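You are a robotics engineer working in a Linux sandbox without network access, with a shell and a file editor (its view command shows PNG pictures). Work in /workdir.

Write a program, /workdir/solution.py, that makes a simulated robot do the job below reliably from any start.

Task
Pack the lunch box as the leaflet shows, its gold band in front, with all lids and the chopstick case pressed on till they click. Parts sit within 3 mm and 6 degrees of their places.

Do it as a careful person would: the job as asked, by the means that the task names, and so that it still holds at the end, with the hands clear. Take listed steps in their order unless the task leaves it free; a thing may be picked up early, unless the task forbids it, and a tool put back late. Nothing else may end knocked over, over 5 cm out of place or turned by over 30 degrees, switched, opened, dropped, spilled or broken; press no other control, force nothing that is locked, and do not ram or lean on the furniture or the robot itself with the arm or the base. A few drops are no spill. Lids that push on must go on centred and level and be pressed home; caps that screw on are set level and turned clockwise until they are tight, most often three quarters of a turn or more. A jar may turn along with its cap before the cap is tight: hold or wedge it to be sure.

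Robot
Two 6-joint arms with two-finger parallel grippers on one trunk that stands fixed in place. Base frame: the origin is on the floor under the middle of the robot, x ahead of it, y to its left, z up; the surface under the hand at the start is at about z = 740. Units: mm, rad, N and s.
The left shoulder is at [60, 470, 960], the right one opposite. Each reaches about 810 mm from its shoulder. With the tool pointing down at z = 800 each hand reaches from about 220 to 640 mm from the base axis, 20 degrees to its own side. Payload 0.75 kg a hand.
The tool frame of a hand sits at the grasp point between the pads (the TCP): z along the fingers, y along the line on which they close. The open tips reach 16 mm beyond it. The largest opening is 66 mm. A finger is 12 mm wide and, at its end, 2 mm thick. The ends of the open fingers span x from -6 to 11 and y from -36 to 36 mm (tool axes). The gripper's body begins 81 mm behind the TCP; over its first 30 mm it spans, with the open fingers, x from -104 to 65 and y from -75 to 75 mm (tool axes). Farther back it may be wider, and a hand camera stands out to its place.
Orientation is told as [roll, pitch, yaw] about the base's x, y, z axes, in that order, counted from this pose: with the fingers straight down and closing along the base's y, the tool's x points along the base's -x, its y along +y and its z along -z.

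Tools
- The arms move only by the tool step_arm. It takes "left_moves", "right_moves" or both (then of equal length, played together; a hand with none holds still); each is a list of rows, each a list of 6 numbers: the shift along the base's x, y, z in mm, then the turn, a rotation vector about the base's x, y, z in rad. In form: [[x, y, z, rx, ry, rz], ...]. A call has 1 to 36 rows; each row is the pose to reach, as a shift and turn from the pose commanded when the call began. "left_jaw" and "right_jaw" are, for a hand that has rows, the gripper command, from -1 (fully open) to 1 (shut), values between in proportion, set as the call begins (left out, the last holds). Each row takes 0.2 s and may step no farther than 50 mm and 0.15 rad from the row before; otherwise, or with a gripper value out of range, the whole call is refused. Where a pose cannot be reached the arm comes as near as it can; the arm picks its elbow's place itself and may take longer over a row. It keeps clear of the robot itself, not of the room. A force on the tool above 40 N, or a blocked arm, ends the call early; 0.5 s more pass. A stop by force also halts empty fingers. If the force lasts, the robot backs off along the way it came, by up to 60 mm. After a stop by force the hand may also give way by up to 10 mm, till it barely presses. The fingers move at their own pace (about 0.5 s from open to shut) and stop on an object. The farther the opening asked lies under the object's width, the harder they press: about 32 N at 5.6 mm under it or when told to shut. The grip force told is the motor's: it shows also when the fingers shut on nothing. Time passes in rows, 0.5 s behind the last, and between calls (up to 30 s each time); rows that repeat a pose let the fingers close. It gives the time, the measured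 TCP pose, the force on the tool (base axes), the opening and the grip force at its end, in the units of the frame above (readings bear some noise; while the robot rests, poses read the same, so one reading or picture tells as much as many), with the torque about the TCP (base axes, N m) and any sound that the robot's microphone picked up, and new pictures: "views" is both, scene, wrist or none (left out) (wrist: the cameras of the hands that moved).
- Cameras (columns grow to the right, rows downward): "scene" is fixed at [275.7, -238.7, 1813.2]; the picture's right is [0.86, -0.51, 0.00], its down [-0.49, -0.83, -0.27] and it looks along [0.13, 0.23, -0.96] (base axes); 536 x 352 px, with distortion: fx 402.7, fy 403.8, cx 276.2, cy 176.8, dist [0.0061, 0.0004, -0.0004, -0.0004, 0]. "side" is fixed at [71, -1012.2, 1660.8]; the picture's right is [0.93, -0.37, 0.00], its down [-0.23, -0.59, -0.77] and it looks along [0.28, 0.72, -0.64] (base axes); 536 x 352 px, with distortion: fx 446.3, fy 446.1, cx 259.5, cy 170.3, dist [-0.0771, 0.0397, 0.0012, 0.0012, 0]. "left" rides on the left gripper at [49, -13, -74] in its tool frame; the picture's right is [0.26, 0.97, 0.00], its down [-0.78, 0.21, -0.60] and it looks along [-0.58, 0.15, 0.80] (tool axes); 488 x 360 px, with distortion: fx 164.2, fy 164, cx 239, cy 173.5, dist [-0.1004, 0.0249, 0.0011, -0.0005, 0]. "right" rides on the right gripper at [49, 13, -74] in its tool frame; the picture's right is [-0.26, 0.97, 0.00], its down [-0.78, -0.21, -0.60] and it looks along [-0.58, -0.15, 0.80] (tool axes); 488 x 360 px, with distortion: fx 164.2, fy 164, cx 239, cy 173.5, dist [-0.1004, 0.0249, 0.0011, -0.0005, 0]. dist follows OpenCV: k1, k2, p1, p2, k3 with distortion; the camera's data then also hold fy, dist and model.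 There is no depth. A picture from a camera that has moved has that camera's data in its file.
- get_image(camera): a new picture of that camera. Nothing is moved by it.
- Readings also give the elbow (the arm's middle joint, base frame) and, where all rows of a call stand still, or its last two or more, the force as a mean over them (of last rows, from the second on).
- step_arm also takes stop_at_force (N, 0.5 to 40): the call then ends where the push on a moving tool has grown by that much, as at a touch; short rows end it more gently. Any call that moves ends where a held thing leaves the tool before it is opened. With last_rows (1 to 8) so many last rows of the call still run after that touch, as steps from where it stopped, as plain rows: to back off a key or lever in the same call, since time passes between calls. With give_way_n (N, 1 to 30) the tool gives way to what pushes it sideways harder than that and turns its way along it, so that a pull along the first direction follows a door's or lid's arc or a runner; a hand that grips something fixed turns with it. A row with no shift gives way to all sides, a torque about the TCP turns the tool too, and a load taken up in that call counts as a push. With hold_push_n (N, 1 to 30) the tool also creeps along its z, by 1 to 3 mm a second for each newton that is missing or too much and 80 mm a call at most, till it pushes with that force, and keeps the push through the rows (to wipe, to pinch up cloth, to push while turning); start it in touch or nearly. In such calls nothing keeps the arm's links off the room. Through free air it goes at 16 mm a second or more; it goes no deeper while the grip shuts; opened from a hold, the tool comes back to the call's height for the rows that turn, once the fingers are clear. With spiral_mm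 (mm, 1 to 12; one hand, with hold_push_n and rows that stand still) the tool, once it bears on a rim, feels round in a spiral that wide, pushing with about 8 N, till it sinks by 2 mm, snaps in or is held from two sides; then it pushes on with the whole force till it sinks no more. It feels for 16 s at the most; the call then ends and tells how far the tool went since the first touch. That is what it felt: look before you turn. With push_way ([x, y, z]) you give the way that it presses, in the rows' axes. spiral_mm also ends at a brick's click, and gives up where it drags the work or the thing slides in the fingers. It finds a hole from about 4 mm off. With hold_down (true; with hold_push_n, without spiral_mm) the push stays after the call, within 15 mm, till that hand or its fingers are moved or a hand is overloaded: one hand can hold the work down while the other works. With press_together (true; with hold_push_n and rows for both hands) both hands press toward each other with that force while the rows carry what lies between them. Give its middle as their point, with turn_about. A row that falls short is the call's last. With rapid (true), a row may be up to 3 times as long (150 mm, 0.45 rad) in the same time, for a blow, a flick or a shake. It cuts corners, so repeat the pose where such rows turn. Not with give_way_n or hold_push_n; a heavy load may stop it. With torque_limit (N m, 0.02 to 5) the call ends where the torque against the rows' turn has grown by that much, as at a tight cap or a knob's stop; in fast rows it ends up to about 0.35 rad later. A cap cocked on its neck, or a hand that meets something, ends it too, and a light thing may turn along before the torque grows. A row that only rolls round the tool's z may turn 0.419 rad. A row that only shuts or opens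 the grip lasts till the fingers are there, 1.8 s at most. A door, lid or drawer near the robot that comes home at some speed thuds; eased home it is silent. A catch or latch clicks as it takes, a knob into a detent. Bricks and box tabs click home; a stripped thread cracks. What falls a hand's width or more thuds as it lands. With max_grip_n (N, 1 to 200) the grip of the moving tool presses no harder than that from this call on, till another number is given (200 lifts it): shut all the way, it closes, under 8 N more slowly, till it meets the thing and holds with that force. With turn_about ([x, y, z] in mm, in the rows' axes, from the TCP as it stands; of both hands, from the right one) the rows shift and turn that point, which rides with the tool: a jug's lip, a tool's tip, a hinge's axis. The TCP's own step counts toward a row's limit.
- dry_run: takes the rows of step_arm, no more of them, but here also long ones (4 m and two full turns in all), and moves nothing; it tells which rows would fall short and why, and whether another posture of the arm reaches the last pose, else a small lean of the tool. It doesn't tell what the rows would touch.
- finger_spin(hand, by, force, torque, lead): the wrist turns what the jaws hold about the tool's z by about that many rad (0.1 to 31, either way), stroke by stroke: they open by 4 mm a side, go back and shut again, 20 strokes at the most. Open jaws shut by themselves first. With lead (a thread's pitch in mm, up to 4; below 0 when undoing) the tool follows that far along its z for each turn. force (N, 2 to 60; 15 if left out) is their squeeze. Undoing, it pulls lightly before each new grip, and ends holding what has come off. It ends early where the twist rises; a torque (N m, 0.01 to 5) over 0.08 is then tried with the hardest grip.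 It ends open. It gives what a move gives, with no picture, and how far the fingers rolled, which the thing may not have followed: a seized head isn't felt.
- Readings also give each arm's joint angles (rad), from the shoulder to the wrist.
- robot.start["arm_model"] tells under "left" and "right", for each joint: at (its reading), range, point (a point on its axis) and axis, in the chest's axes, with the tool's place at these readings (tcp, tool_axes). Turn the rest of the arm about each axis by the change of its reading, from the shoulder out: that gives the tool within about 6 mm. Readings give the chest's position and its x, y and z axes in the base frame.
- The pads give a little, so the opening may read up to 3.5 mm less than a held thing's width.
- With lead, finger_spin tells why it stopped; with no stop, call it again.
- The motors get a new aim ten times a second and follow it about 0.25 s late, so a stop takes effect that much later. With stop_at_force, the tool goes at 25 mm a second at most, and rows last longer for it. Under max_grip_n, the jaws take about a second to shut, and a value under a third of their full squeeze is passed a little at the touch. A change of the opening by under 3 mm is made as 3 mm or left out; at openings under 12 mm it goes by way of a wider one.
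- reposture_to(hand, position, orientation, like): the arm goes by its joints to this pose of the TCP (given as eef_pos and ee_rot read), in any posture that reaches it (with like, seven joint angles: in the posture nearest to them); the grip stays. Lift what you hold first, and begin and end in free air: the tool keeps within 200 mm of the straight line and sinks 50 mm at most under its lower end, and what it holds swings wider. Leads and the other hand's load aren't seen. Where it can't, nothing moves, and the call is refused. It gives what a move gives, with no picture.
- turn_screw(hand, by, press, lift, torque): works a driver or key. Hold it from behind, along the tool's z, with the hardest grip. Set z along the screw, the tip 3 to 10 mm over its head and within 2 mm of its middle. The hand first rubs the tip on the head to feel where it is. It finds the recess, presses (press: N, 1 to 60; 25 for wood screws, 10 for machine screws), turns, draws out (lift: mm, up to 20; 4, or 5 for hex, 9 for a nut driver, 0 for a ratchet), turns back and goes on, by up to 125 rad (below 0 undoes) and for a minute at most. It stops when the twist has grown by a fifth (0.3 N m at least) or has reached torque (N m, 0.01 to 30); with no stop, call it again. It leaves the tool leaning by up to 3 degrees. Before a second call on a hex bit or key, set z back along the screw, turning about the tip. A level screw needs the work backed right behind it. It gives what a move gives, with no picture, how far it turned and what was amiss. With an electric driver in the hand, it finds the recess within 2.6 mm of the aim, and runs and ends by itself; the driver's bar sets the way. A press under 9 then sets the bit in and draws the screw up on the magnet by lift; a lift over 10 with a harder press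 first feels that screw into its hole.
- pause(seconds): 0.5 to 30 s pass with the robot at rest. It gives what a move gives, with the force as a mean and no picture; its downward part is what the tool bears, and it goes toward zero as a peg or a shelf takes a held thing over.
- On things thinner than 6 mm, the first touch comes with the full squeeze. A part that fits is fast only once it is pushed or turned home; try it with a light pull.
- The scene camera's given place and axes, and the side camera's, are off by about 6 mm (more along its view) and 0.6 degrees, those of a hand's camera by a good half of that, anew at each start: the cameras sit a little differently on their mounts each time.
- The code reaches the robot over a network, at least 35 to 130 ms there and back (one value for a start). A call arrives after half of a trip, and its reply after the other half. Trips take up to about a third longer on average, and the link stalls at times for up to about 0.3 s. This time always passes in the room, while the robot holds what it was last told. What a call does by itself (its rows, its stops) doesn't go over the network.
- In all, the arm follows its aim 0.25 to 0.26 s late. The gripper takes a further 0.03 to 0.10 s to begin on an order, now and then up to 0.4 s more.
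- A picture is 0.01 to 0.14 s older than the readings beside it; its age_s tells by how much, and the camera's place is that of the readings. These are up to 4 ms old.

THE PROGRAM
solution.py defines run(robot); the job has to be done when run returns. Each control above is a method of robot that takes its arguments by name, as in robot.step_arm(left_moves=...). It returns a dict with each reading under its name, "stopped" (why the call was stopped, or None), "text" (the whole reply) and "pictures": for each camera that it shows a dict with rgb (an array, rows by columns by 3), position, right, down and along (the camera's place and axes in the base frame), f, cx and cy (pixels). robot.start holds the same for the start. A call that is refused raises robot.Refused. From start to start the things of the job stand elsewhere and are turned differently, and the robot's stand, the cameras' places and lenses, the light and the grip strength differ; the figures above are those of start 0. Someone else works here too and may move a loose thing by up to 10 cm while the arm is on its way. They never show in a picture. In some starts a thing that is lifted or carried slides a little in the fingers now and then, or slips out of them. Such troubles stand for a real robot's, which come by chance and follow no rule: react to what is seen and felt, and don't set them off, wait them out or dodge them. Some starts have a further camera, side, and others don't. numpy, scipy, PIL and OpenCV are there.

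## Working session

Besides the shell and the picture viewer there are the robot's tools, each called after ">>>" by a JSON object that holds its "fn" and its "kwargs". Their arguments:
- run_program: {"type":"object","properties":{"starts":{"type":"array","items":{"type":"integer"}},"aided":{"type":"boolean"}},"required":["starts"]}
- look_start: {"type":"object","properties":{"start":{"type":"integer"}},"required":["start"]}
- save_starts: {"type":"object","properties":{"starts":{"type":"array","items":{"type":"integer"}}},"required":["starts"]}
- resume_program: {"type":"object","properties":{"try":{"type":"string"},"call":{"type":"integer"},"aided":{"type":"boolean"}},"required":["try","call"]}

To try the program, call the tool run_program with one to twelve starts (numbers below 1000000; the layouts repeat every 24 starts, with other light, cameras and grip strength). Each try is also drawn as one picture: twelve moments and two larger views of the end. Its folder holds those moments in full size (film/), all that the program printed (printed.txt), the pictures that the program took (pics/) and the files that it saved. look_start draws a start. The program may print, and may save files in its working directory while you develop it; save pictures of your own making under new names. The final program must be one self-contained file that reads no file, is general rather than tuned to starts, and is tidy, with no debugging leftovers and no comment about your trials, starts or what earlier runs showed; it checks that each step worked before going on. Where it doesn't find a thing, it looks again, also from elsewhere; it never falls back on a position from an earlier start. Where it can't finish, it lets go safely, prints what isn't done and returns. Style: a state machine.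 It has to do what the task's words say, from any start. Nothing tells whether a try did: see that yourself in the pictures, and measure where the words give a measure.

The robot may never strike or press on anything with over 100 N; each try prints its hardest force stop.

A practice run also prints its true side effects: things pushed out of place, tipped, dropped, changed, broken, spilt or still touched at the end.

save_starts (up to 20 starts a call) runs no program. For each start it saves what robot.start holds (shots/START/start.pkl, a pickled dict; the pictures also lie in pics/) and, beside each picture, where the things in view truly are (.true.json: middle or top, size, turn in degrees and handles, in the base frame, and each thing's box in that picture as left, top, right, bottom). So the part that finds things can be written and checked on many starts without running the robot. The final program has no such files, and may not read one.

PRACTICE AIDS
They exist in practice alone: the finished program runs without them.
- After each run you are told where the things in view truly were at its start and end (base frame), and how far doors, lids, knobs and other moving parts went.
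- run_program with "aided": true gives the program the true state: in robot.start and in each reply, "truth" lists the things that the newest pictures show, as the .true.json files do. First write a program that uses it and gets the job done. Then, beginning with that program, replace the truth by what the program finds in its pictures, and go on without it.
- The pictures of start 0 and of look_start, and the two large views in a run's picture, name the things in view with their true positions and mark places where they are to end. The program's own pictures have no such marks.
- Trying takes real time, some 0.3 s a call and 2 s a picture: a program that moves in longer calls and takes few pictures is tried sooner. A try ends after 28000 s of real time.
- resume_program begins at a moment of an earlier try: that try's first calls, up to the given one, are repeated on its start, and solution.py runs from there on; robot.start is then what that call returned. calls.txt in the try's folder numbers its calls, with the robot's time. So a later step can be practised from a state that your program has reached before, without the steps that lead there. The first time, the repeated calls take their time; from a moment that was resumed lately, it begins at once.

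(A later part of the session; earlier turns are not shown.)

```bash
cd /workdir; cat src/e_parts.py src/f_scene.py
```

```text
# ---------------------------------------------------------------- the parts, and how they look

def ramp(values, start, end):
    return np.clip((values - start) / (end - start), 0, 1).astype(np.float32)


def is_red(view):
    return ramp(view.hues()[0], 0.45, 0.7)


def is_green(view):
    warm, cool = view.hues()
    return ramp(warm, -0.2, -0.4) * ramp(cool, -0.3, -0.5)


def is_yellow(view):
    warm, cool = view.hues()
    return ramp(cool, -0.45, -0.65) * ramp(warm, 0.55, 0.4) * ramp(warm, -0.2, -0.05)


def is_brown(view):
    return ramp(view.hues()[0], 0.35, 0.55) * ramp(view.colours()[0], 1.0, 0.75)


def is_kimchi(view):
    return ramp(view.hues()[0], 0.22, 0.42) * ramp(view.colours()[0], 0.55, 0.85)


def is_white(view):
    return ramp(view.colours().min(0), 0.7, 1.05)


def is_black(view):
    return ramp(view.colours().max(0), 0.62, 0.42)


def redness(view):
    red, green, _ = view.colours()
    return red - 1.2 * green


def greenness(view):
    red, green, blue = view.colours()
    return 2 * green - red - blue


def yellowness(view):
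    red, green, blue = view.colours()
    return (red + green) / 2 - blue


def brownness(view):
    red, _, blue = view.colours()
    return red - 1.3 * blue


def whiteness(view):
    return view.colours().min(0)


def rim_light(view):
    grey = whiteness(view)
    return 2 * cv2.morphologyEx(grey, cv2.MORPH_TOPHAT, cv2.getStructuringElement(cv2.MORPH_ELLIPSE, (5, 5)))


@dataclass(eq=False)
class Kind:
    """A sort of part.  Its frame lies in the middle of its underside, x along its length."""
    name: str
    size: tuple
    colour: callable            # view -> 1 where the picture has its colour, else 0
    patch: tuple                # length, width and height of the level patch that has this colour
    edges: callable             # view -> image that falls across its outline
    corners: np.ndarray         # of the convex body whose silhouette is that outline
    roughness: float            # pixels by which its true outline strays
    pinch: tuple                # width and height at which the pads hold it
    squeeze: float              # N
    proud: float = 0.0          # how far it stands above its seat before it clicks
    crown: tuple = None         # a food's top as a flat cone: x, y and height of its peak, and its slope

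    @property
    def round(self):
        return self.size[0] == self.size[1]

    @property
    def edible(self):
        return self in (CROQUETTE, CHICKEN, RICE)

    @property
    def slots(self):
        return self in (LONG_DIVIDER, SHORT_DIVIDER)

    @property
    def snaps(self):
        return self in (CUP_LID, BOX_LID, CASE)

    def outline(self, eye):
        outline = hull_outline(self.corners, eye)
        if self is BOX_LID:
            return outline[(abs(outline[:, 0, 1]) > 11) | (outline[:, 0, 2] < 20)]
        return outline[outline[:, 0, 2] > 9.9] if self is CUP_LID else outline


LONG_DIVIDER = Kind("long divider", (218, 4, 46), is_red, (218, 14, 32),
                    redness, block((218, 4, 46), 10), 0.4, (4, 35), 200)
SHORT_DIVIDER = Kind("short divider", (163, 4, 46), is_red, (163, 14, 32),
                     redness, block((163, 4, 46), 10), 0.4, (4, 35), 200)
CROQUETTE = Kind("croquette", (44, 44, 26), is_yellow, (44, 44, 14),
                 yellowness, lathe((16, 1), (21.1, 6), (22.7, 13), (21.1, 20), (16, 25)), 0.8, (42, 13.5), 3.5,
                 crown=(0, 0, 27.5, 0.1))
CHICKEN = Kind("chicken bite", (41, 41, 32), is_brown, (41, 41, 16),
               brownness, lathe((15.5, 1), (20, 7), (22, 16), (20, 25), (15.5, 31)), 1.5, (39, 15.5), 3.5,
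               crown=(4, -1.5, 34.4, 0.3))
RICE = Kind("rice roll", (44, 44, 23), is_white, (42, 42, 23),
            whiteness, lathe((20.7, 23)), 0.4, (43, 18), 3, crown=(0, 0, 23, 0))
CUP = Kind("kimchi cup", (41, 41, 28), is_kimchi, (31, 31, 22),
           rim_light, lathe((19.9, 28)), 0.5, (40, 21), 5)
CUP_LID = Kind("cup lid", (47, 47, 10), is_green, (47, 47, 7),
               greenness, lathe((23.4, 0), (23.4, 10)), 0.4, (47, 7), 7, 1.5)
BOX_LID = Kind("box lid", (236, 181, 35), is_black, (70, 28, 24),
               View.darkness, block((70, 28, 35), 12), 0.4, (28, 22), 200, 2.0)
CASE = Kind("chopstick case", (190, 18, 18), is_yellow, (190, 18, 12),
            yellowness, rounded(block((182, 10, 14))[1::2], 4.0), 0.4, (18, 14), 200, 0.5)
CASE_SEAT = 28.0                # height of the clip's floor over the lid's underside


@dataclass(eq=False)
class Part:
    kind: Kind
    place: tuple                # where the leaflet has it, in the frame of its base
    base: object = None         # the part that it is pressed onto, if that is not the box
    pose: tuple = None          # where it was last seen
    skins: tuple = ()           # the pattern on a food's top, as first and as last seen
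    astray: np.ndarray = None   # the point near which it may have fallen since
    clicked: bool = False
    packed: bool = False
    flaw: str = None            # what was still amiss when it was left as it is
    tries: int = 0
    rescues: int = 0            # how often it was to be picked up as it lay
    overlooked: int = 0         # how often a look has missed it, though it was there


def leaflet():
    """The parts in the order of the leaflet's steps."""
    floor, back, front, inner, outer = 4.0, 42.25, -42.25, 30.5, 81.5
    places = [(LONG_DIVIDER, 0, 0, floor, 0), (SHORT_DIVIDER, 0, 0, floor, np.pi / 2),
              (CROQUETTE, -inner, back, floor, 0), (CROQUETTE, -outer, back, floor, 0),
              (CHICKEN, outer, back, floor, 0), (CHICKEN, inner, back, floor, 0),
              (RICE, -inner, front, floor, 0), (RICE, -outer, front, floor, 0),
              (CUP, inner, front, floor, 0), (CUP, outer, front, floor, 0)]
    parts = [Part(kind, flat_pose(*place)) for kind, *place in places]
    parts += [Part(CUP_LID, flat_pose(0, 0, 22.0), cup) for cup in parts[-2:]] + [Part(BOX_LID, flat_pose(0, 0, 46.0))]
    return parts + [Part(CASE, flat_pose(0, 0, CASE_SEAT), parts[-1])]


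def fit_edges(kind, views, pose, spread, reaches, neighbours, pivot=(0, 0, 0)):
    """Fit a part's outline where these neighbours do not blur it."""
    sense = "peaks" if kind is CUP else "falls"
    sights = [Sight(view, kind.edges(view), kind.outline, view.hidden.copy(), sense) for view in views]
    for sight, other in itertools.product(sights, neighbours):
        sight.view.hide(apply(other.pose, other.kind.corners), sight.hidden, margin=1)
    reaches = [max(reach, 3 * kind.roughness) for reach in reaches]
    return fit_outline(sights, pose, spread, reaches, 0.06, kind.roughness, pivot)


def fit_part(kind, views, pose, spread, reaches=(8, 4, 2.5), neighbours=()):
    """Fit a part that stands; spread is how far the pose may be off across, in height, in tilt and in yaw.

    A divider may always lean in its slot, and the outline of a round part tells neither tilt nor yaw.
    """
    across, height, tilt, yaw = spread
    turns = [1e-3, 1e-3, 1e-4] if kind.round else [max(tilt, 0.05 * kind.slots), tilt, yaw]
    return fit_edges(kind, views, pose, [across, across, height] + turns, reaches, neighbours)


def fit_held(kind, view, pose, pads, neighbours):
    """Fit a part that is held at this point of it.  One with flat sides can only slide and pivot between the pads."""
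    fits, whole = [], replace(kind, corners=block(kind.size) * [1, 0.82, 1]) if kind.slots else kind
    for slide, pivot, reaches in ((1.5, 0.04, (12, 7, 4, 2.5)), (5.0, 0.2, (24, 16, 10, 6, 4, 2.5))):
        spread = [3.0, 3.0, slide, 1e-3, 1e-3, 1e-4] if kind.round else [slide, 0.3, slide, 0.003, pivot, 0.002]
        fits.append(fit_edges(whole, [view], pose, spread, reaches, neighbours, pads))
    say('  fits', [(round(f.support, 2), f.count) for f in fits]) #dbg
    return fits[1] if fits[1].support > fits[0].support + 0.12 and not kind.edible else fits[0]


def upright(kind, pose, height):
    """The level pose, with its underside at this height, that has a part's grip where a leaning pose has it."""
    return flat_pose(*apply(pose, kind.pinch[1] * UP)[:2], height, yaw_of(pose))


def skin_of(kind, view, pose, half=11.9):
    """The fine pattern on a food's top, in a square of the food's frame."""
    x, y, height, slope = kind.crown
    points = grid_points((-half, -half), (half + 0.1, half + 0.1), 0.7, height)
    points[..., 2] -= slope * np.hypot(points[..., 0] - x, points[..., 1] - y)
    pixels = view.project(apply(pose, points)).astype(np.float32)
    patch = np.log(cv2.remap(view.rgb, pixels[..., 0], pixels[..., 1], cv2.INTER_CUBIC).clip(0) + 25)
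    return cv2.GaussianBlur(patch, (0, 0), 1.0) - cv2.GaussianBlur(patch, (0, 0), 3.5)


def fit_skin(kind, skin, view, pose, held, across=7.0):
    """How well a food's skin is seen, from 0 to 1, and where the food then lies, at most across from a pose.

    A held food may hang lower, and is squeezed between the pads.
    """
    closing = pose[1].T @ view.tool[1][:, 1]
    squeeze = 1 - view.width / kind.size[0] if held else 0.0
    spread = np.array([1.5, 2.0] if held else [0.2, 0.1])

    def seen(step, half=11.9):
        squash = np.eye(3) - (squeeze + step[4] / 20) * np.outer(closing, closing)
        return skin_of(kind, view, compose(pose, (np.r_[step[:2], step[3]], squash @ rot_z(step[2] / 20))), half)

    def misses(step):
        pattern = seen(step)
        return np.r_[14 * (pattern / length(pattern) - skin / length(skin)).ravel(), step[3:] / spread]
    trials = []
    for yaw in np.radians(np.arange(-180, 180, 5)):
        match = cv2.matchTemplate(seen(np.array([0, 0, 20 * yaw, 0, 0]), 11.9 + across), skin, cv2.TM_CCOEFF_NORMED)
        spot = 0.7 * np.array(np.unravel_index(match.argmax(), match.shape)) - across
        trials.append((match.max() + 0.1 * (abs(yaw) < 0.3), np.r_[rot_z(yaw)[:2, :2] @ spot, 20 * yaw, 0, 0]))
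    step = max(trials, key=lambda trial: trial[0])[1]
    for _ in range(10):
        slope = np.array([(misses(step + 0.25 * e) - misses(step - 0.25 * e)) / 0.5 for e in np.eye(5)]).T
        step = step - np.linalg.lstsq(slope, misses(step), rcond=None)[0].clip(-1, 1)
    match = 1 - length(misses(step)[:-2] / 14) ** 2 / 2
    say('  skin', kind.name, step * [1, 1, 2.86, 1, 1], round(match, 2)) #dbg
    return match, compose(pose, flat_pose(step[0], step[1], step[3], step[2] / 20))


def fit_skins(part, view, pose, held=False):
    """Where a food lies by the first of its skins that the view shows, if it is near enough to show any."""
    near = length(view.camera[0] - pose[0]) < 220
    fits = (fit_skin(part.kind, skin, view, pose, held) for skin in part.skins if near)
    return next((seen for match, seen in fits if match > (0.45 if swivel(seen, pose) < 0.3 else 0.58)), None)
# ---------------------------------------------------------------- what stands where

TRAY, HOLDER = (215.0, 165.0, 11.0), (226.0, 85.0, 14.0)
RIBS, CLIP = (13.0, 13.0, 44.0), (70.0, 28.0, 35.0)
LID_TOP = 11.0


def beyond(points, pose, size, is_round=False):
    """How far points lie outside the footprint of a block or cylinder."""
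    local = abs((points - pose[0]) @ pose[1])[..., :2]
    return np.linalg.norm(local, axis=-1) - size[0] / 2 if is_round else (local - np.array(size[:2]) / 2).max(-1)


def footprint(pose, size):
    return apply(pose, polyline(*rectangle(size), spacing=8.0, trim=0.0)[:, 0])


def rectangle(size, height=0.0):
    """The edges of a level rectangle, and their ways out."""
    corners = np.array([[1, 1, 0], [-1, 1, 0], [-1, -1, 0], [1, -1, 0]]) * [size[0] / 2, size[1] / 2, 0] + height * UP
    return list(zip(corners, np.roll(corners, -1, 0))), [[0, 1, 0], [-1, 0, 0], [0, -1, 0], [1, 0, 0]]


def sides(pose, size, thickness):
    """(pose, size, round) of the four walls of an open block."""
    walls = []
    for axis, side in itertools.product((0, 1), (1, -1)):
        wall, middle = np.array(size), np.zeros(3)
        wall[axis], middle[axis] = thickness, side * (size[axis] - thickness) / 2
        walls.append((compose(pose, flat_pose(*middle)), wall, False))
    return walls


def banded(box, views):
    """The box's pose, turned end for end if need be so that the gold band is on its -y wall."""
    points = np.array([[x, -BOX[1] / 2, z] for x in range(-40, 41, 10) for z in range(14, 45, 5)], float)

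    def gold(pose):
        facing = [view for view in views if apply(inverse(pose), view.camera[0])[1] < -BOX[1] / 2 - 60]
        values = [sample(yellowness(view), view.project(apply(pose, points))).mean() for view in facing
                  if view.shows(view.project(apply(pose, points))).mean() > 0.7]
        return np.median(values) if values else 0.03
    return max(box, compose(box, flat_pose(0, 0, 0, np.pi)), key=gold)


def table_edge(views):
    """The x of the table's front edge before the robot."""
    points = grid_points((150.0, -300.0), (420.0, 200.0), 3.0, TABLE)
    values, shown = mosaic(views, lambda view: ramp(view.colours()[2], 0.4, 0.75), points)
    profile = np.array([np.percentile(row[seen], 65) if seen.sum() > 10 else 0.0 for row, seen in zip(values, shown)])
    return points[(profile[4:] - profile[:-4]).argmax() + 2, 0, 0]


class Scene:
    """The box, the parts and the things that they lie on."""

    def __init__(self, box, views):
        self.box = banded(box, views)
        self.edge = table_edge(views)
        self.parts = leaflet()
        self.lid = self.of(BOX_LID)[0]
        self.tray = self.holder = None

    def of(self, *kinds):
        return [part for part in self.parts if part.kind in kinds]

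    def place_of(self, part):
        """Where a part is to go: on its base as that stands, or with its base once they are joined."""
        if part.base is None:
            return compose(self.box, part.place)
        joined = part.clicked and part.kind is CUP_LID
        return compose(self.place_of(part.base) if joined else part.base.pose, part.place)

    def put(self, part, pose):
        """Note a part's new pose; what it is clicked onto comes along."""
        if part.clicked and part is self.lid:
            self.move_box(aligned(compose(pose, inverse(part.place)), self.box))
        part.pose = pose
        if part.clicked and part.kind is CUP_LID:
            part.base.pose = compose(pose, inverse(part.place))

    def is_in_box(self, part):
        return part.kind not in (BOX_LID, CASE) and beyond(part.pose[0], self.box, BOX) < 0

    def twins(self, part, pose):
        """The parts of the same small kind that stand near this pose, and could blur a part's outline there."""
        return [other for other in self.of(part.kind) if other is not part and other.pose is not None
                and distance(other.pose, pose) < 120]

    def move_box(self, box):
        for part in self.parts:
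            if part.pose is not None and part.pose[0][2] > TABLE + 2 and beyond(part.pose[0], self.box, BOX) < 0:
                part.pose = compose(box, compose(inverse(self.box), part.pose))
        self.box = box

    def slide_tray(self, way):
        """Note that the tray and its foods have gone this far along it, toward the end with the croquettes."""
        shift = -way * self.tray[1][:, 0]
        self.tray = self.tray[0] + shift, self.tray[1]
        for part in self.of(CROQUETTE, CHICKEN, RICE):
            part.pose = part.pose[0] + shift, part.pose[1]

    def ground(self, part, point):
        """The height at which a part rests here."""
        kind, lid = part.kind, self.lid.pose
        if part.clicked and part is self.lid:
            return lid[0][2]
        if kind.snaps and (part.base is None or part.base.packed):
            seat = compose(part.base.pose if part.base else self.box, part.place)[0]
            if length((point - seat)[:2]) < 14:
                return seat[2] + kind.proud * (not part.clicked)
        if kind is not BOX_LID and lid is not None and beyond(point, lid, BOX_LID.size) < 0:
            return lid[0][2] + LID_TOP
        if beyond(point, self.box, BOX) < 0:
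            return TABLE + (WALL if kind.round or kind.slots else BOX[2])
        if self.tray is None:
            return TABLE + 4.0 * (kind.slots or kind.edible)
        return TABLE + 4.0 * (beyond(point, self.tray, TRAY) < 0 or beyond(point, self.holder, HOLDER) < 0)

    def locate(self, part, views, low=WORK_LOW, high=WORK_HIGH):
        """Where the views most clearly show a part of this one's kind that is none of the others, if anywhere."""
        kind, best = part.kind, (0.0, None)
        others = [other for other in self.parts if other is not part and other.pose is not None
                  and other.kind is not BOX_LID and other is not part.base
                  and not (other.packed and kind in (BOX_LID, CASE))]
        known = [(other.pose[0], kind.patch[0] / 2 + 2) for other in others if other.kind is kind]
        height = kind.patch[2] + (TABLE + 4 if part.pose is None else self.ground(part, part.pose[0]))
        found = search(views, kind.colour, kind.patch[:2], height, low, high, kind.round, known)
        if kind.edible and part.pose:       # glare on the tray may drown a food's colour where it still lies
            found.append((0.35, part.pose))
        for contrast, pose in found:
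            pose = np.r_[pose[0][:2], self.ground(part, pose[0])], pose[1]
            if contrast < 0.35 or contrast + 0.9 < best[0] or kind is BOX_LID and pose[0][0] < self.edge + 30:
                continue
            if any(beyond(pose[0], other.pose, other.kind.size, other.kind.round) < 8 for other in others):
                continue
            corners = apply(pose, kind.corners)
            nearest = sorted((view for view in views if view.shows(view.project(corners)).mean() > 0.6),
                             key=lambda view: length((view.camera[0] - pose[0]) * [1, 1, 0.5]))[:7]
            fits = [fit_part(kind, [view], pose, (8.0, 0.3, 1e-3, 0.1), (10, 6, 4, 2.5), self.twins(part, pose))
                    for view in nearest]
            say('cand', kind.name, round(contrast, 2), pose[0], [(round(fit.support, 2), fit.count) for fit in fits]) #dbg
            clear = [upright(kind, fit.pose, pose[0][2]) for fit in fits
                     if fit.support > (0.52 if kind is CUP else 0.65) and fit.count >= 15]
            worth = contrast + np.mean(sorted(fit.support for fit in fits)[-3:]) if len(clear) > len(fits) / 4 else 0.0
            if worth > best[0]:
                best = worth, nudged(pose, np.median([difference(fit, pose) for fit in clear], 0))
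        return best[1]

    def find_all(self, views):
        """Find the parts not yet found; tells whether all now are."""
        for part in self.parts:
            if part.pose is None:
                part.pose = self.locate(part, views)
        if any(part.pose is None for part in self.parts):
            return False
        self.place_supports()
        return True

    def place_supports(self):
        """The tray and the holder, from what stands in them.  The foods lie square to their tray."""
        long, short = (part.pose for part in self.of(LONG_DIVIDER, SHORT_DIVIDER))
        self.holder = flat_pose(*(long[0] + short[0])[:2] / 2, TABLE, yaw_of(long))
        foods = self.of(CROQUETTE, CHICKEN, RICE)
        centres = np.array([part.pose[0] for part in foods])
        along = centres[4:].mean(0) - centres[:2].mean(0)
        self.tray = flat_pose(*centres.mean(0)[:2], TABLE, np.arctan2(along[1], along[0]))
        for part in foods:
            part.pose = part.pose[0], self.tray[1]

    def solids(self, without=(), walls=True):
        """(pose, size, round) of all that a hand could run into."""
        solids = [(self.tray, TRAY[:2] + (4.0,), False), (self.holder, HOLDER, False)] + sides(self.tray, TRAY, 3.0)
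        if walls:
            solids += sides(self.box, BOX, WALL)
            solids += [(pose, RIBS, False) for pose, _, _ in sides(self.box, BOX - 4, WALL)]
        for part in self.parts:
            if part is self.lid and part not in without:
                solids += [(part.pose, BOX_LID.size[:2] + (LID_TOP,), False), (part.pose, CLIP, False)]
            elif part not in without:
                solids.append((part.pose, part.kind.size, part.kind.round))
        return solids

    def top(self, without=()):
        return max(pose[0][2] + size[2] for pose, size, _ in self.solids(without))


def clearance(points, solids):
    """The least distance from these points to the table and to the solids that stand on it."""
    least = points[:, 2].min() - TABLE
    for pose, size, is_round in solids:
        low = points[points[:, 2] < pose[0][2] + size[2] + least]
        if len(low):
            least = min(least, np.maximum(beyond(low, pose, size, is_round), low[:, 2] - pose[0][2] - size[2]).min())
    return least
```

```bash
cd /workdir; cat src/h_fallen.py; grep -n "def search" -A48 src/c_view.py src/d_box.py
```

```text
# ---------------------------------------------------------------- parts that have fallen, and may lie any way up

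# Places of the camera for a look at a point from all round: above it, back from it and beside it.
ALL_ROUND = np.array([(245, 30, 0), (155, 0, 0), (155, 110, 0), (155, 30, 110), (155, -70, 0), (155, 30, -110)], float)
HAND_OVER = 18.0                                    # the effort of passing a part from hand to hand
BODIES = {LONG_DIVIDER: block(LONG_DIVIDER.size), SHORT_DIVIDER: block(SHORT_DIVIDER.size),
          CROQUETTE: CROQUETTE.corners, CHICKEN: CHICKEN.corners, RICE: lathe((21.6, 0), (21.6, 23)),
          CUP: lathe((17.5, 0), (20.5, 28)), CUP_LID: lathe((22.7, 0.3), (22.7, 9.7)), BOX_LID: BOX_LID.corners,
          CASE: np.vstack([CASE.corners, CASE.corners * [1, 1, -1] + 18 * UP])}


def middle_of(kind):
    return (BODIES[kind].min(0) + BODIES[kind].max(0)) / 2


def rolled(kind, pose, angle):
    """A part's pose, turned about its length."""
    middle, roll = middle_of(kind), turn([angle, 0, 0])
    return compose(pose, (middle - roll @ middle, roll))


def is_nori(view):
    warm, cool = (cv2.GaussianBlur(hue, (0, 0), 0.8) for hue in view.hues())
    return ramp(view.colours().max(0), 0.6, 0.45) * ramp(warm, 0.08, -0.1) * ramp(cool, -0.05, -0.3)


def body_sights(kind, view):
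    """A whole part's silhouette in this view; of a pale one, also the rim of the end that faces the camera."""
    body = BODIES[kind]

    def silhouette(eye):
        return kind.outline(eye) if kind is BOX_LID else hull_outline(body, eye, 2.5 if kind.round else 5.0)

    def flank(eye):
        """The silhouette, but for where it runs along the end that the eye sees."""
        outline = silhouette(eye)
        on_end = abs(outline[:, 0, 2] - np.clip(eye[2], 0, kind.size[2])) <= 0.1
        return outline[~on_end] if abs(eye[2] - 11) > 30 else outline

    def rim(radius, height):
        """The outline of a circle on the top or on the underside, for an eye on that side."""
        way = 1 if height else -1
        return lambda eye: hull_outline(lathe((radius, height)), eye)[:None if way * (eye[2] - height) > 22 else 0]
    light = np.log(view.colours().mean(0) + 0.25)
    if kind is CUP:
        return [Sight(view, light, silhouette, sense="steps"), Sight(view, light, rim(17.5, 0), sense="steps"),
                Sight(view, rim_light(view), rim(19.9, 28), sense="peaks")]
    if kind is RICE:
        ends = [Sight(view, light, rim(20.9, height)) for height in (0, 23)]
        return [Sight(view, 0.3 * is_nori(view) - light, flank)] + ends
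    return [Sight(view, kind.colour(view) if kind is CUP_LID else kind.edges(view), silhouette)]


def fit_body(kind, sights, pose, across, turned, reaches=(12, 8, 5, 3)):
    spread = np.r_[across * np.ones(3), turned, turned, 1e-3 if kind.round else turned]
    roughness = 0.9 if kind is RICE else max(kind.roughness, 0.5)
    return fit_outline(sights, pose, spread, np.maximum(reaches, 3 * roughness), 0.04, roughness, middle_of(kind))


def refit_body(kind, view, pose, across, turned):
    """A part's pose as this view corrects it, if it clearly shows the part about there."""
    fit = fit_body(kind, body_sights(kind, view), pose, across, turned, (16, 10, 6, 4, 3))
    say('  refit', difference(fit.pose, pose) * [1, 1, 1, 57, 57, 57], round(fit.support, 2), fit.count) #dbg
    return fit.pose if fit.support > 0.45 and fit.count >= 12 else pose


def tumbles(kind):
    """Turns from which a fit finds every way that a part can lie, but for which end is up."""
    if kind.round:
        rings = [(0.0, [0]), (0.8, range(0, 12, 2)), (1.57, range(6))] + [(np.pi, [0])] * (kind is CUP)
        return [rot_z(step * np.pi / 6) @ rot_y(tilt) for tilt, steps in rings for step in steps]
    rolls = np.arange(4) * np.pi / 4 if kind.slots else (0.0, 0.3, -0.3)
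    return [rot_y(pitch) @ turn([roll, 0, 0]) for roll in rolls for pitch in (0.0, 0.22, -0.22)]


def shade(image, view, pose, points):
    return sample(image, view.project(apply(pose, points))).mean()


def shows_top(part, view, pose):
    """Whether the end of a round part that faces this view, as its top would in this pose, is its top."""
    kind, height = part.kind, part.kind.size[2]
    if kind is CUP:
        return shade(ramp(view.hues()[0], 0.3, 0.5), view, pose, lathe((4, height - 3), (9, height - 3))) > 0.3
    if kind is CUP_LID:
        groove = cv2.morphologyEx(np.log(view.colours()[1] + 0.02), cv2.MORPH_BLACKHAT,
                                  cv2.getStructuringElement(cv2.MORPH_ELLIPSE, (9, 9)))
        rings = [sample(groove, view.project(apply(pose, lathe((radius, height)))))
                 for radius in np.arange(17.0, 21.1, 0.5)]
        say('  groove', np.median(np.max(rings, 0))) #dbg
        return np.median(np.max(rings, 0)) < 0.065
    return not part.skins or any(
        fit_skin(kind, skin, view, pose, False)[0] > max(fit_skin(kind, skin[::-1].copy(), view, pose, False)[0], 0.6)
        for skin in part.skins)


def right_way_up(part, views, pose):
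    """A fitted pose, turned over if the views show that its top is on the other side."""
    kind, both = part.kind, (pose, rolled(part.kind, pose, np.pi))
    if kind.slots:
        notch = np.array([[0.0, 0.0, z] for z in np.arange(28.0, 43.0) - 25 * (kind is SHORT_DIVIDER)])
        return min(both, key=lambda pose: sum(shade(redness(view), view, pose, notch) for view in views))
    if not kind.round:
        return max((rolled(kind, pose, step * np.pi / 2) for step in range(4)), key=lambda pose: pose[1][2, 2])
    centre = apply(pose, middle_of(kind))

    def facing(option):
        view, pose = option
        ray = view.camera[0] - centre
        return pose[1][:, 2] @ ray / length(ray) - length(ray) / 1000
    options = sorted(itertools.product(views, both), key=facing, reverse=True)
    level = flat_pose(*centre - middle_of(kind))
    if kind.edible and not (kind is RICE and abs(pose[1][2, 2]) < 0.9):
        top = max(views, key=lambda view: facing((view, level)))
        if shows_top(part, top, level):
            return level if kind is CHICKEN else max(both, key=lambda pose: pose[1][2, 2])
    for view, pose in options[:3 if kind.edible else 1]:
        if shows_top(part, view, pose):
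            return pose
    return rolled(kind, options[0][1], np.pi)


def hide_walls(scene, view, point):
    """Leave out of a view the box's walls and the dividers that stand between it and this point."""
    dividers = [(part.pose, part.kind.size, False) for part in scene.parts if part.kind.slots and part.packed]
    for pose, size, _ in sides(scene.box, BOX, WALL) + dividers:
        if apply(inverse(pose), [view.camera[0], point])[:, np.argmin(size)].prod() < 0:
            view.hide(apply(pose, block(size)), view.hidden, margin=1)


def locate_fallen(scene, part, views, spot, span):
    """How well, and in what pose, these views most clearly show a part that lies any way up, within span of a spot."""
    kind, middle, low, high = part.kind, middle_of(part.kind), spot - span, spot + span
    others = [other for other in scene.parts if other is not part and other is not scene.lid]
    for view, other in itertools.product(views, others):
        if other.kind.colour is kind.colour:
            view.hide(apply(other.pose, BODIES[other.kind]), view.hidden, margin=1)
    twins = [(other.pose[0], 22.0) for other in others if other.kind is kind]
    features = {CUP: (whiteness, is_kimchi), RICE: (is_white, is_nori)}.get(kind, (kind.colour,))
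    sizes = [(34, 34)] if kind.round else [kind.patch[:2]] + [(kind.size[0], 40)] * kind.slots
    spots = [found for feature, size, height in itertools.product(features, sizes, (12.0, 35.0, 65.0))
             for _, found in search(views, feature, size, TABLE + height, low, high, kind.round, twins)[:3]]
    sights = [sight for view in views for sight in body_sights(kind, view)]
    middles = np.array([apply(other.pose, middle_of(other.kind)) for other in others if other.kind.round])

    def worth(fit):
        centre, lowest = apply(fit.pose, middle), apply(fit.pose, BODIES[kind])[:, 2].min()
        if lowest < TABLE - 5 or np.linalg.norm(middles - centre, axis=1).min() < 12:
            return 0.0
        alone = kind.round and np.linalg.norm((middles - centre)[:, :2], axis=1).min() > 40
        hovers = alone and scene.ground(part, centre) + 9 < lowest < TABLE + BOX[2] - 10
        return (0.7 if hovers else 1.0) * fit.support * fit.count / (fit.count + 25)
    starts = [(point - heading @ tumble @ middle, heading @ tumble)
              for point, heading in spots for tumble in tumbles(kind)]
    fits = [fit_body(kind, sights, start, 15.0, 0.5) for start in starts]
    if not fits:
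        return 0.0, None
    best = max(fits, key=worth)
    steps = np.vstack([np.eye(6), -np.eye(6)]) * [6, 6, 6, 0.2, 0.2, 0.2]
    for pose in (best.pose, rolled(kind, best.pose, np.pi))[:1 + (kind is CUP)]:
        fits += [fit_body(kind, sights, nudged(pose, step), 8.0, 0.3, (8, 5, 3, 2)) for step in steps]
    best = max(fits, key=worth)
    if kind.round:
        centre = apply(best.pose, middle)
        level = flat_pose(*centre[:2], scene.ground(part, centre))
        for pose in (level, rolled(kind, level, np.pi))[:1 + (kind is CUP)]:
            fit = fit_body(kind, sights, pose, np.array([3.0, 3.0, 0.3]), 1e-3, (5, 3, 2))
            say('  level', round(worth(fit), 2), round(worth(best), 2)) #dbg
            best = fit if worth(fit) > worth(best) - 0.08 else best
    extra['spots'] = spots #dbg
    pose = right_way_up(part, views, best.pose)
    return worth(best), raised(pose, max(TABLE - apply(pose, BODIES[kind])[:, 2].min(), 0.0))


def loose_grips(kind, pose):
    """(effort, width, the tool's pose in the part's frame) for each way to hold a part that lies in this pose."""
    pinches = [(side * np.eye(3)[1], kind.pinch[0]) for side in (1, -1)]
    if kind.round:
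        pinches = [(rot_z(yaw)[:, 0], kind.pinch[0]) for yaw in np.radians(np.arange(0, 360, 15))]
    if kind.slots or kind in (RICE, CUP_LID):
        pinches += [(side * UP, kind.size[2]) for side in (1, -1)]
    offsets = (20, -20, 40, -40, 60, -60, 75, -75) if kind.slots else (0,)
    found = []
    for (closing, width), lean, offset in itertools.product(pinches, np.radians(np.arange(-40, 51, 10)), offsets):
        down = -pose[1][2] + (pose[1][2] @ closing) * closing
        if length(down) > 0.7:
            tool = np.array([np.cross(closing, down) / length(down), closing, down / length(down)]).T @ rot_y(lean)
            effort = (np.arccos(np.clip(-pose[1][2] @ tool[:, 2], -1, 1)) / 0.3) ** 2 + (offset / 40) ** 2
            point = middle_of(kind) + [offset, 0, 0]
            found += [(effort + more, width, backed((point - tool @ PAD, tool), back))
                      for back, more in ((0.0, 0.0), (2.5, 0.3), (6.0, 1.0), (12.0, -0.5))
                      if back < 7 or width < 24 and kind is not CASE]
    return sorted(found, key=FIRST)


def hand_gap(grips, widths):
    """The least distance between two hands with these poses and openings."""
    gaps = []
    for one, other in ((0, 1), (1, 0)):
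        points = apply(compose(inverse(grips[one]), grips[other]), hand_points(widths[other]))
        gaps.append(np.maximum([-104, -75, -280] - points, points - [65, 75, -81]).max(1).min() - 8)
    return min(*gaps, cdist(*(apply(grip, hand_points(width)) for grip, width in zip(grips, widths))).min())


def aside(arm, tool):
    """Where a hand waits before and after it meets the other in this pose."""
    return backed(tool, 70.0)[0] + [0, 70.0 * arm.sign, 0], tool[1]


def plan_meeting(arms, grips):
    """The pose in the air in which the left and the right hand can best have these grips on a part, if any."""
    across = Rotation.align_vectors([[0, 1, 0]], [grips[1][1][:, 2] - grips[0][1][:, 2]])[0].as_matrix()
    best = (10.0, None)
    for yaw, pitch, *point in itertools.product((0, 0.4, -0.4, 0.8, -0.8), np.arange(18) * np.pi / 9,
                                                (400, 480, 560), (0, 90, -90), (950, 1020)):
        pose = np.array(point, float), rot_z(yaw) @ rot_y(pitch) @ across
        tools = [(arm, compose(pose, grip)) for arm, grip in zip(arms, grips)]
        if all(tool[1][2, 2] < 0.2 and arm.margin(tool, np.pi) > best[0] for arm, tool in tools):
            margin = min(arm.margin(stop, np.pi)
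                         for arm, tool in tools for stop in (tool, backed(tool, 70.0), aside(arm, tool)))
            best = max(best, (margin, pose), key=FIRST)
    say('  meeting', round(best[0])) #dbg
    return best[1]


def plan_rescue(arms, part, pose, places, solids):
    """How to stand a part that lies in this pose at one of these places: with one hand if it can be, else with both.

    Each new try for the same part weighs the grips a little differently.
    """
    kind, chance = part.kind, np.random.default_rng(part.rescues)
    yaws = np.radians(np.arange(0, 360, 30 if kind.round else 180))
    goals = [(0.0, compose(place, flat_pose(0, 0, 0, yaw))) for place in places for yaw in yaws]

    def taking(arm, effort, width, grip):
        effort += easiest(arm, grip, [(0.0, pose)], solids, width, 8.0, -4.5)[0]
        effort += 3 * (part.rescues - 1) * chance.random()
        return Transfer(effort, arm, grip, pose, width=width)

    def putting(arm, width, grip):
        lean = np.arccos(np.clip(-grip[1][2, 2], -1, 1))
        if width != kind.pinch[0] or lean > (0.9 if kind.round else 0.55):
            return Transfer()
        effort, goal = easiest(arm, grip, goals, solids, width, 4.0)
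        return Transfer(effort + (lean / (0.3 if kind.round else 0.15)) ** 2, arm, grip, goal, goal, width=width)
    takes = sorted((taking(arm, *option) for option in loose_grips(kind, pose) for arm in arms), key=EFFORT)
    best = Transfer(HAND_OVER + takes[0].effort)
    for take in itertools.takewhile(lambda take: take.effort < best.effort, takes):
        put = putting(take.arm, take.width, take.grip)
        best = min(best, replace(put, effort=take.effort + put.effort, start=pose), key=EFFORT)
    if best.arm is not None or best.effort == np.inf:
        return best
    puts = [putting(arm, width, grip) for _, width, grip in loose_grips(kind, flat_pose(0, 0, 0))[:100] for arm in arms]
    pairs = [(take, put) for take in takes[:30] for put in puts
             if take.arm is not put.arm and take.effort + put.effort < np.inf]
    clear = (pair for pair in sorted(pairs, key=lambda pair: pair[0].effort + pair[1].effort)
             if hand_gap([hand.grip for hand in pair], [min(hand.width + 20, OPEN) for hand in pair]) > 9)
    for take, put in itertools.islice(clear, 40):
        meeting = plan_meeting(arms, [hand.grip for hand in sorted((take, put), key=lambda hand: -hand.arm.sign)])
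        if meeting is not None:
            return replace(take, goal=meeting, onward=put)
    return Transfer()
src/c_view.py:255:def search(views, feature, size, height, low, high, round_shape=False, known=(), hollow=False):
src/c_view.py-256-    """Level places where a rectangle or disc of this size is high in a feature and its surround low.
src/c_view.py-257-
src/c_view.py-258-    Of a hollow one only the rim counts.  known lists (middle, radius) of discs to leave out.
src/c_view.py-259-    Gives (contrast, pose) pairs, the best first.
src/c_view.py-260-    """
src/c_view.py-261-    gap, cell, steepest = (26.0, 5.0, 1.1) if hollow else (5.0, 3.0, 0.95)
src/c_view.py-262-    points = grid_points(low, high, cell, height)
src/c_view.py-263-    values, shown = mosaic(views, feature, points, steepest)
src/c_view.py-264-    for middle, radius in known:
src/c_view.py-265-        shown &= np.linalg.norm((points - middle)[..., :2], axis=-1) > radius
src/c_view.py-266-    values, shown = values * shown, shown.astype(np.float32)
src/c_view.py-267-    border = 8.0 + 0.06 * min(size)
src/c_view.py-268-    half = int((np.hypot(*size) / 2 + gap + border) / cell) + 1
src/c_view.py-269-    offsets = np.stack(np.meshgrid(*[np.arange(-half, half + 1) * cell] * 2, indexing="ij"), -1)
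src/c_view.py-270-    turns = [0.0] if round_shape else np.arange(0, np.pi, np.pi / (45 if hollow or size[0] > 3 * size[1] else 18))
src/c_view.py-271-    scores = []
src/c_view.py-272-    for yaw in turns:
src/c_view.py-273-        local = abs(offsets @ rot_z(yaw)[:2, :2])
src/c_view.py-274-        beyond = np.linalg.norm(local, axis=-1) - size[0] / 2 if round_shape else (local - np.array(size) / 2).max(-1)
src/c_view.py-275-        body = abs(beyond + 2) < 6 if hollow else beyond <= -min(gap, min(size) / 8)
src/c_view.py-276-        means, enough = [], True
src/c_view.py-277-        for zone, least in ((body, 0.55), ((beyond > gap) & (beyond < gap + border), 0.45)):
src/c_view.py-278-            kernel = (zone / zone.sum()).astype(np.float32)
src/c_view.py-279-            share = cv2.filter2D(shown, -1, kernel, borderType=cv2.BORDER_CONSTANT)
src/c_view.py-280-            means.append(cv2.filter2D(values, -1, kernel, borderType=cv2.BORDER_CONSTANT) / (share + 0.05))
src/c_view.py-281-            enough = enough & (share > least)
src/c_view.py-282-        scores.append(np.where(enough, means[0] - means[1], -1.0))
src/c_view.py-283-    best, which = np.max(scores, 0), np.argmax(scores, 0)
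src/c_view.py-284-    found = []
src/c_view.py-285-    while best.max() > 0.1 and len(found) < 8:
src/c_view.py-286-        spot = np.unravel_index(best.argmax(), best.shape)
src/c_view.py-287-        pose = points[spot], rot_z(turns[which[spot]])
src/c_view.py-288-        found.append((float(best[spot]), pose))
src/c_view.py-289-        best[(abs((points - pose[0]) @ pose[1])[..., :2] < np.array(size) / 2 + 22).all(-1)] = -1
src/c_view.py-290-    return found
--
src/d_box.py:28:def search_box(view, low=WORK_LOW + [100, 150], high=WORK_HIGH):
src/d_box.py-29-    """Where the view roughly shows the box, by its black walls: the floor may shine."""
src/d_box.py-30-    walls = cv2.dilate(blackness(view), np.ones((5, 5)))
src/d_box.py-31-    found = search([view], lambda view: walls, BOX[:2], TABLE + BOX[2] / 2, low, high, hollow=True)
src/d_box.py-32-    if found and found[0][0] > 0.45:
src/d_box.py-33-        return flat_pose(*found[0][1][0][:2], TABLE, yaw_of(found[0][1]))
src/d_box.py-34-    return None
src/d_box.py-35-
src/d_box.py-36-
src/d_box.py-37-def fit_box(view, pose, spread, reaches=(8, 4, 2.5)):
src/d_box.py-38-    """Fit the rim wherever something bright lies beside it."""
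src/d_box.py-39-    black = blackness(view)
src/d_box.py-40-    if reaches[0] > 8:
src/d_box.py-41-        pose = fit_outline([Sight(view, cv2.GaussianBlur(black, (0, 0), 1), box_outline)], pose, spread, reaches[:-2],
src/d_box.py-42-                           roughness=1.0).pose
src/d_box.py-43-        reaches = reaches[-2:]
src/d_box.py-44-    hidden = np.maximum(view.hidden, cv2.erode(black, np.ones((7, 7))) > 0)
src/d_box.py-45-    return fit_outline([Sight(view, view.darkness(), box_outline, hidden)], pose, spread, reaches, roughness=0.3)
src/d_box.py-46-
src/d_box.py-47-
src/d_box.py-48-def aimed(arm, eye, target, yaw):
src/d_box.py-49-    """The tool pose that puts the camera at eye and has it gaze at target, the camera's side toward yaw."""
src/d_box.py-50-    tool = hand_turn(yaw)
src/d_box.py-51-    gaze, wanted = tool @ GAZE / length(GAZE), (target - eye) / length(target - eye)
src/d_box.py-52-    axis = np.cross(gaze, wanted)
src/d_box.py-53-    tool = turn(axis / (length(axis) + 1e-9) * np.arccos(np.clip(gaze @ wanted, -1, 1))) @ tool
src/d_box.py-54-    return eye - tool @ arm.mount[0], tool
src/d_box.py-55-
src/d_box.py-56-
src/d_box.py-57-def view_pose(arm, target, height, back=0.0, aside=0.0, roll=0.0):
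src/d_box.py-58-    """A pose for looking at target from this height over the table, shifted till it is in reach."""
src/d_box.py-59-    toward = np.r_[arm.shoulder[:2] - target[:2], 0.0]
src/d_box.py-60-    toward /= length(toward)
src/d_box.py-61-    shifts = itertools.product(np.arange(-150.0, 500.0, 10.0), (0.0, 20.0, -20.0, 40.0, -40.0, 80.0, -80.0))
src/d_box.py-62-    for along, across in sorted(shifts, key=lambda shift: np.hypot(shift[0], 2 * shift[1])):
src/d_box.py-63-        eye = np.r_[target[:2], TABLE + height] + (back + along) * toward + (aside + across) * np.cross(UP, toward)
src/d_box.py-64-        pose = aimed(arm, eye, target, np.arctan2(toward[1], toward[0]) + roll)
src/d_box.py-65-        if arm.margin(pose) > 10:
src/d_box.py-66-            return pose
src/d_box.py-67-    return rest_pose(arm)
src/d_box.py-68-
src/d_box.py-69-
src/d_box.py-70-def calibrate(arms, mounts, sightings, box):
src/d_box.py-71-    """Fit the arms' joint offsets, their cameras' mounts and the box's place to (view, fit) pairs of the box."""
src/d_box.py-72-    terms = []
src/d_box.py-73-    for view, fit in sightings:
src/d_box.py-74-        slack = view.arm.jacobian(view.q, apply(inverse(view.tool), fit.pose[0])) * [1, 1, 1, 2.5, 1.5, 2.5] * 1e-3
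src/d_box.py-75-        weight = fit.information @ np.linalg.inv(np.eye(6) + slack @ slack.T @ fit.information)
src/d_box.py-76-        values, vectors = np.linalg.eigh((weight + weight.T) / 2)
```

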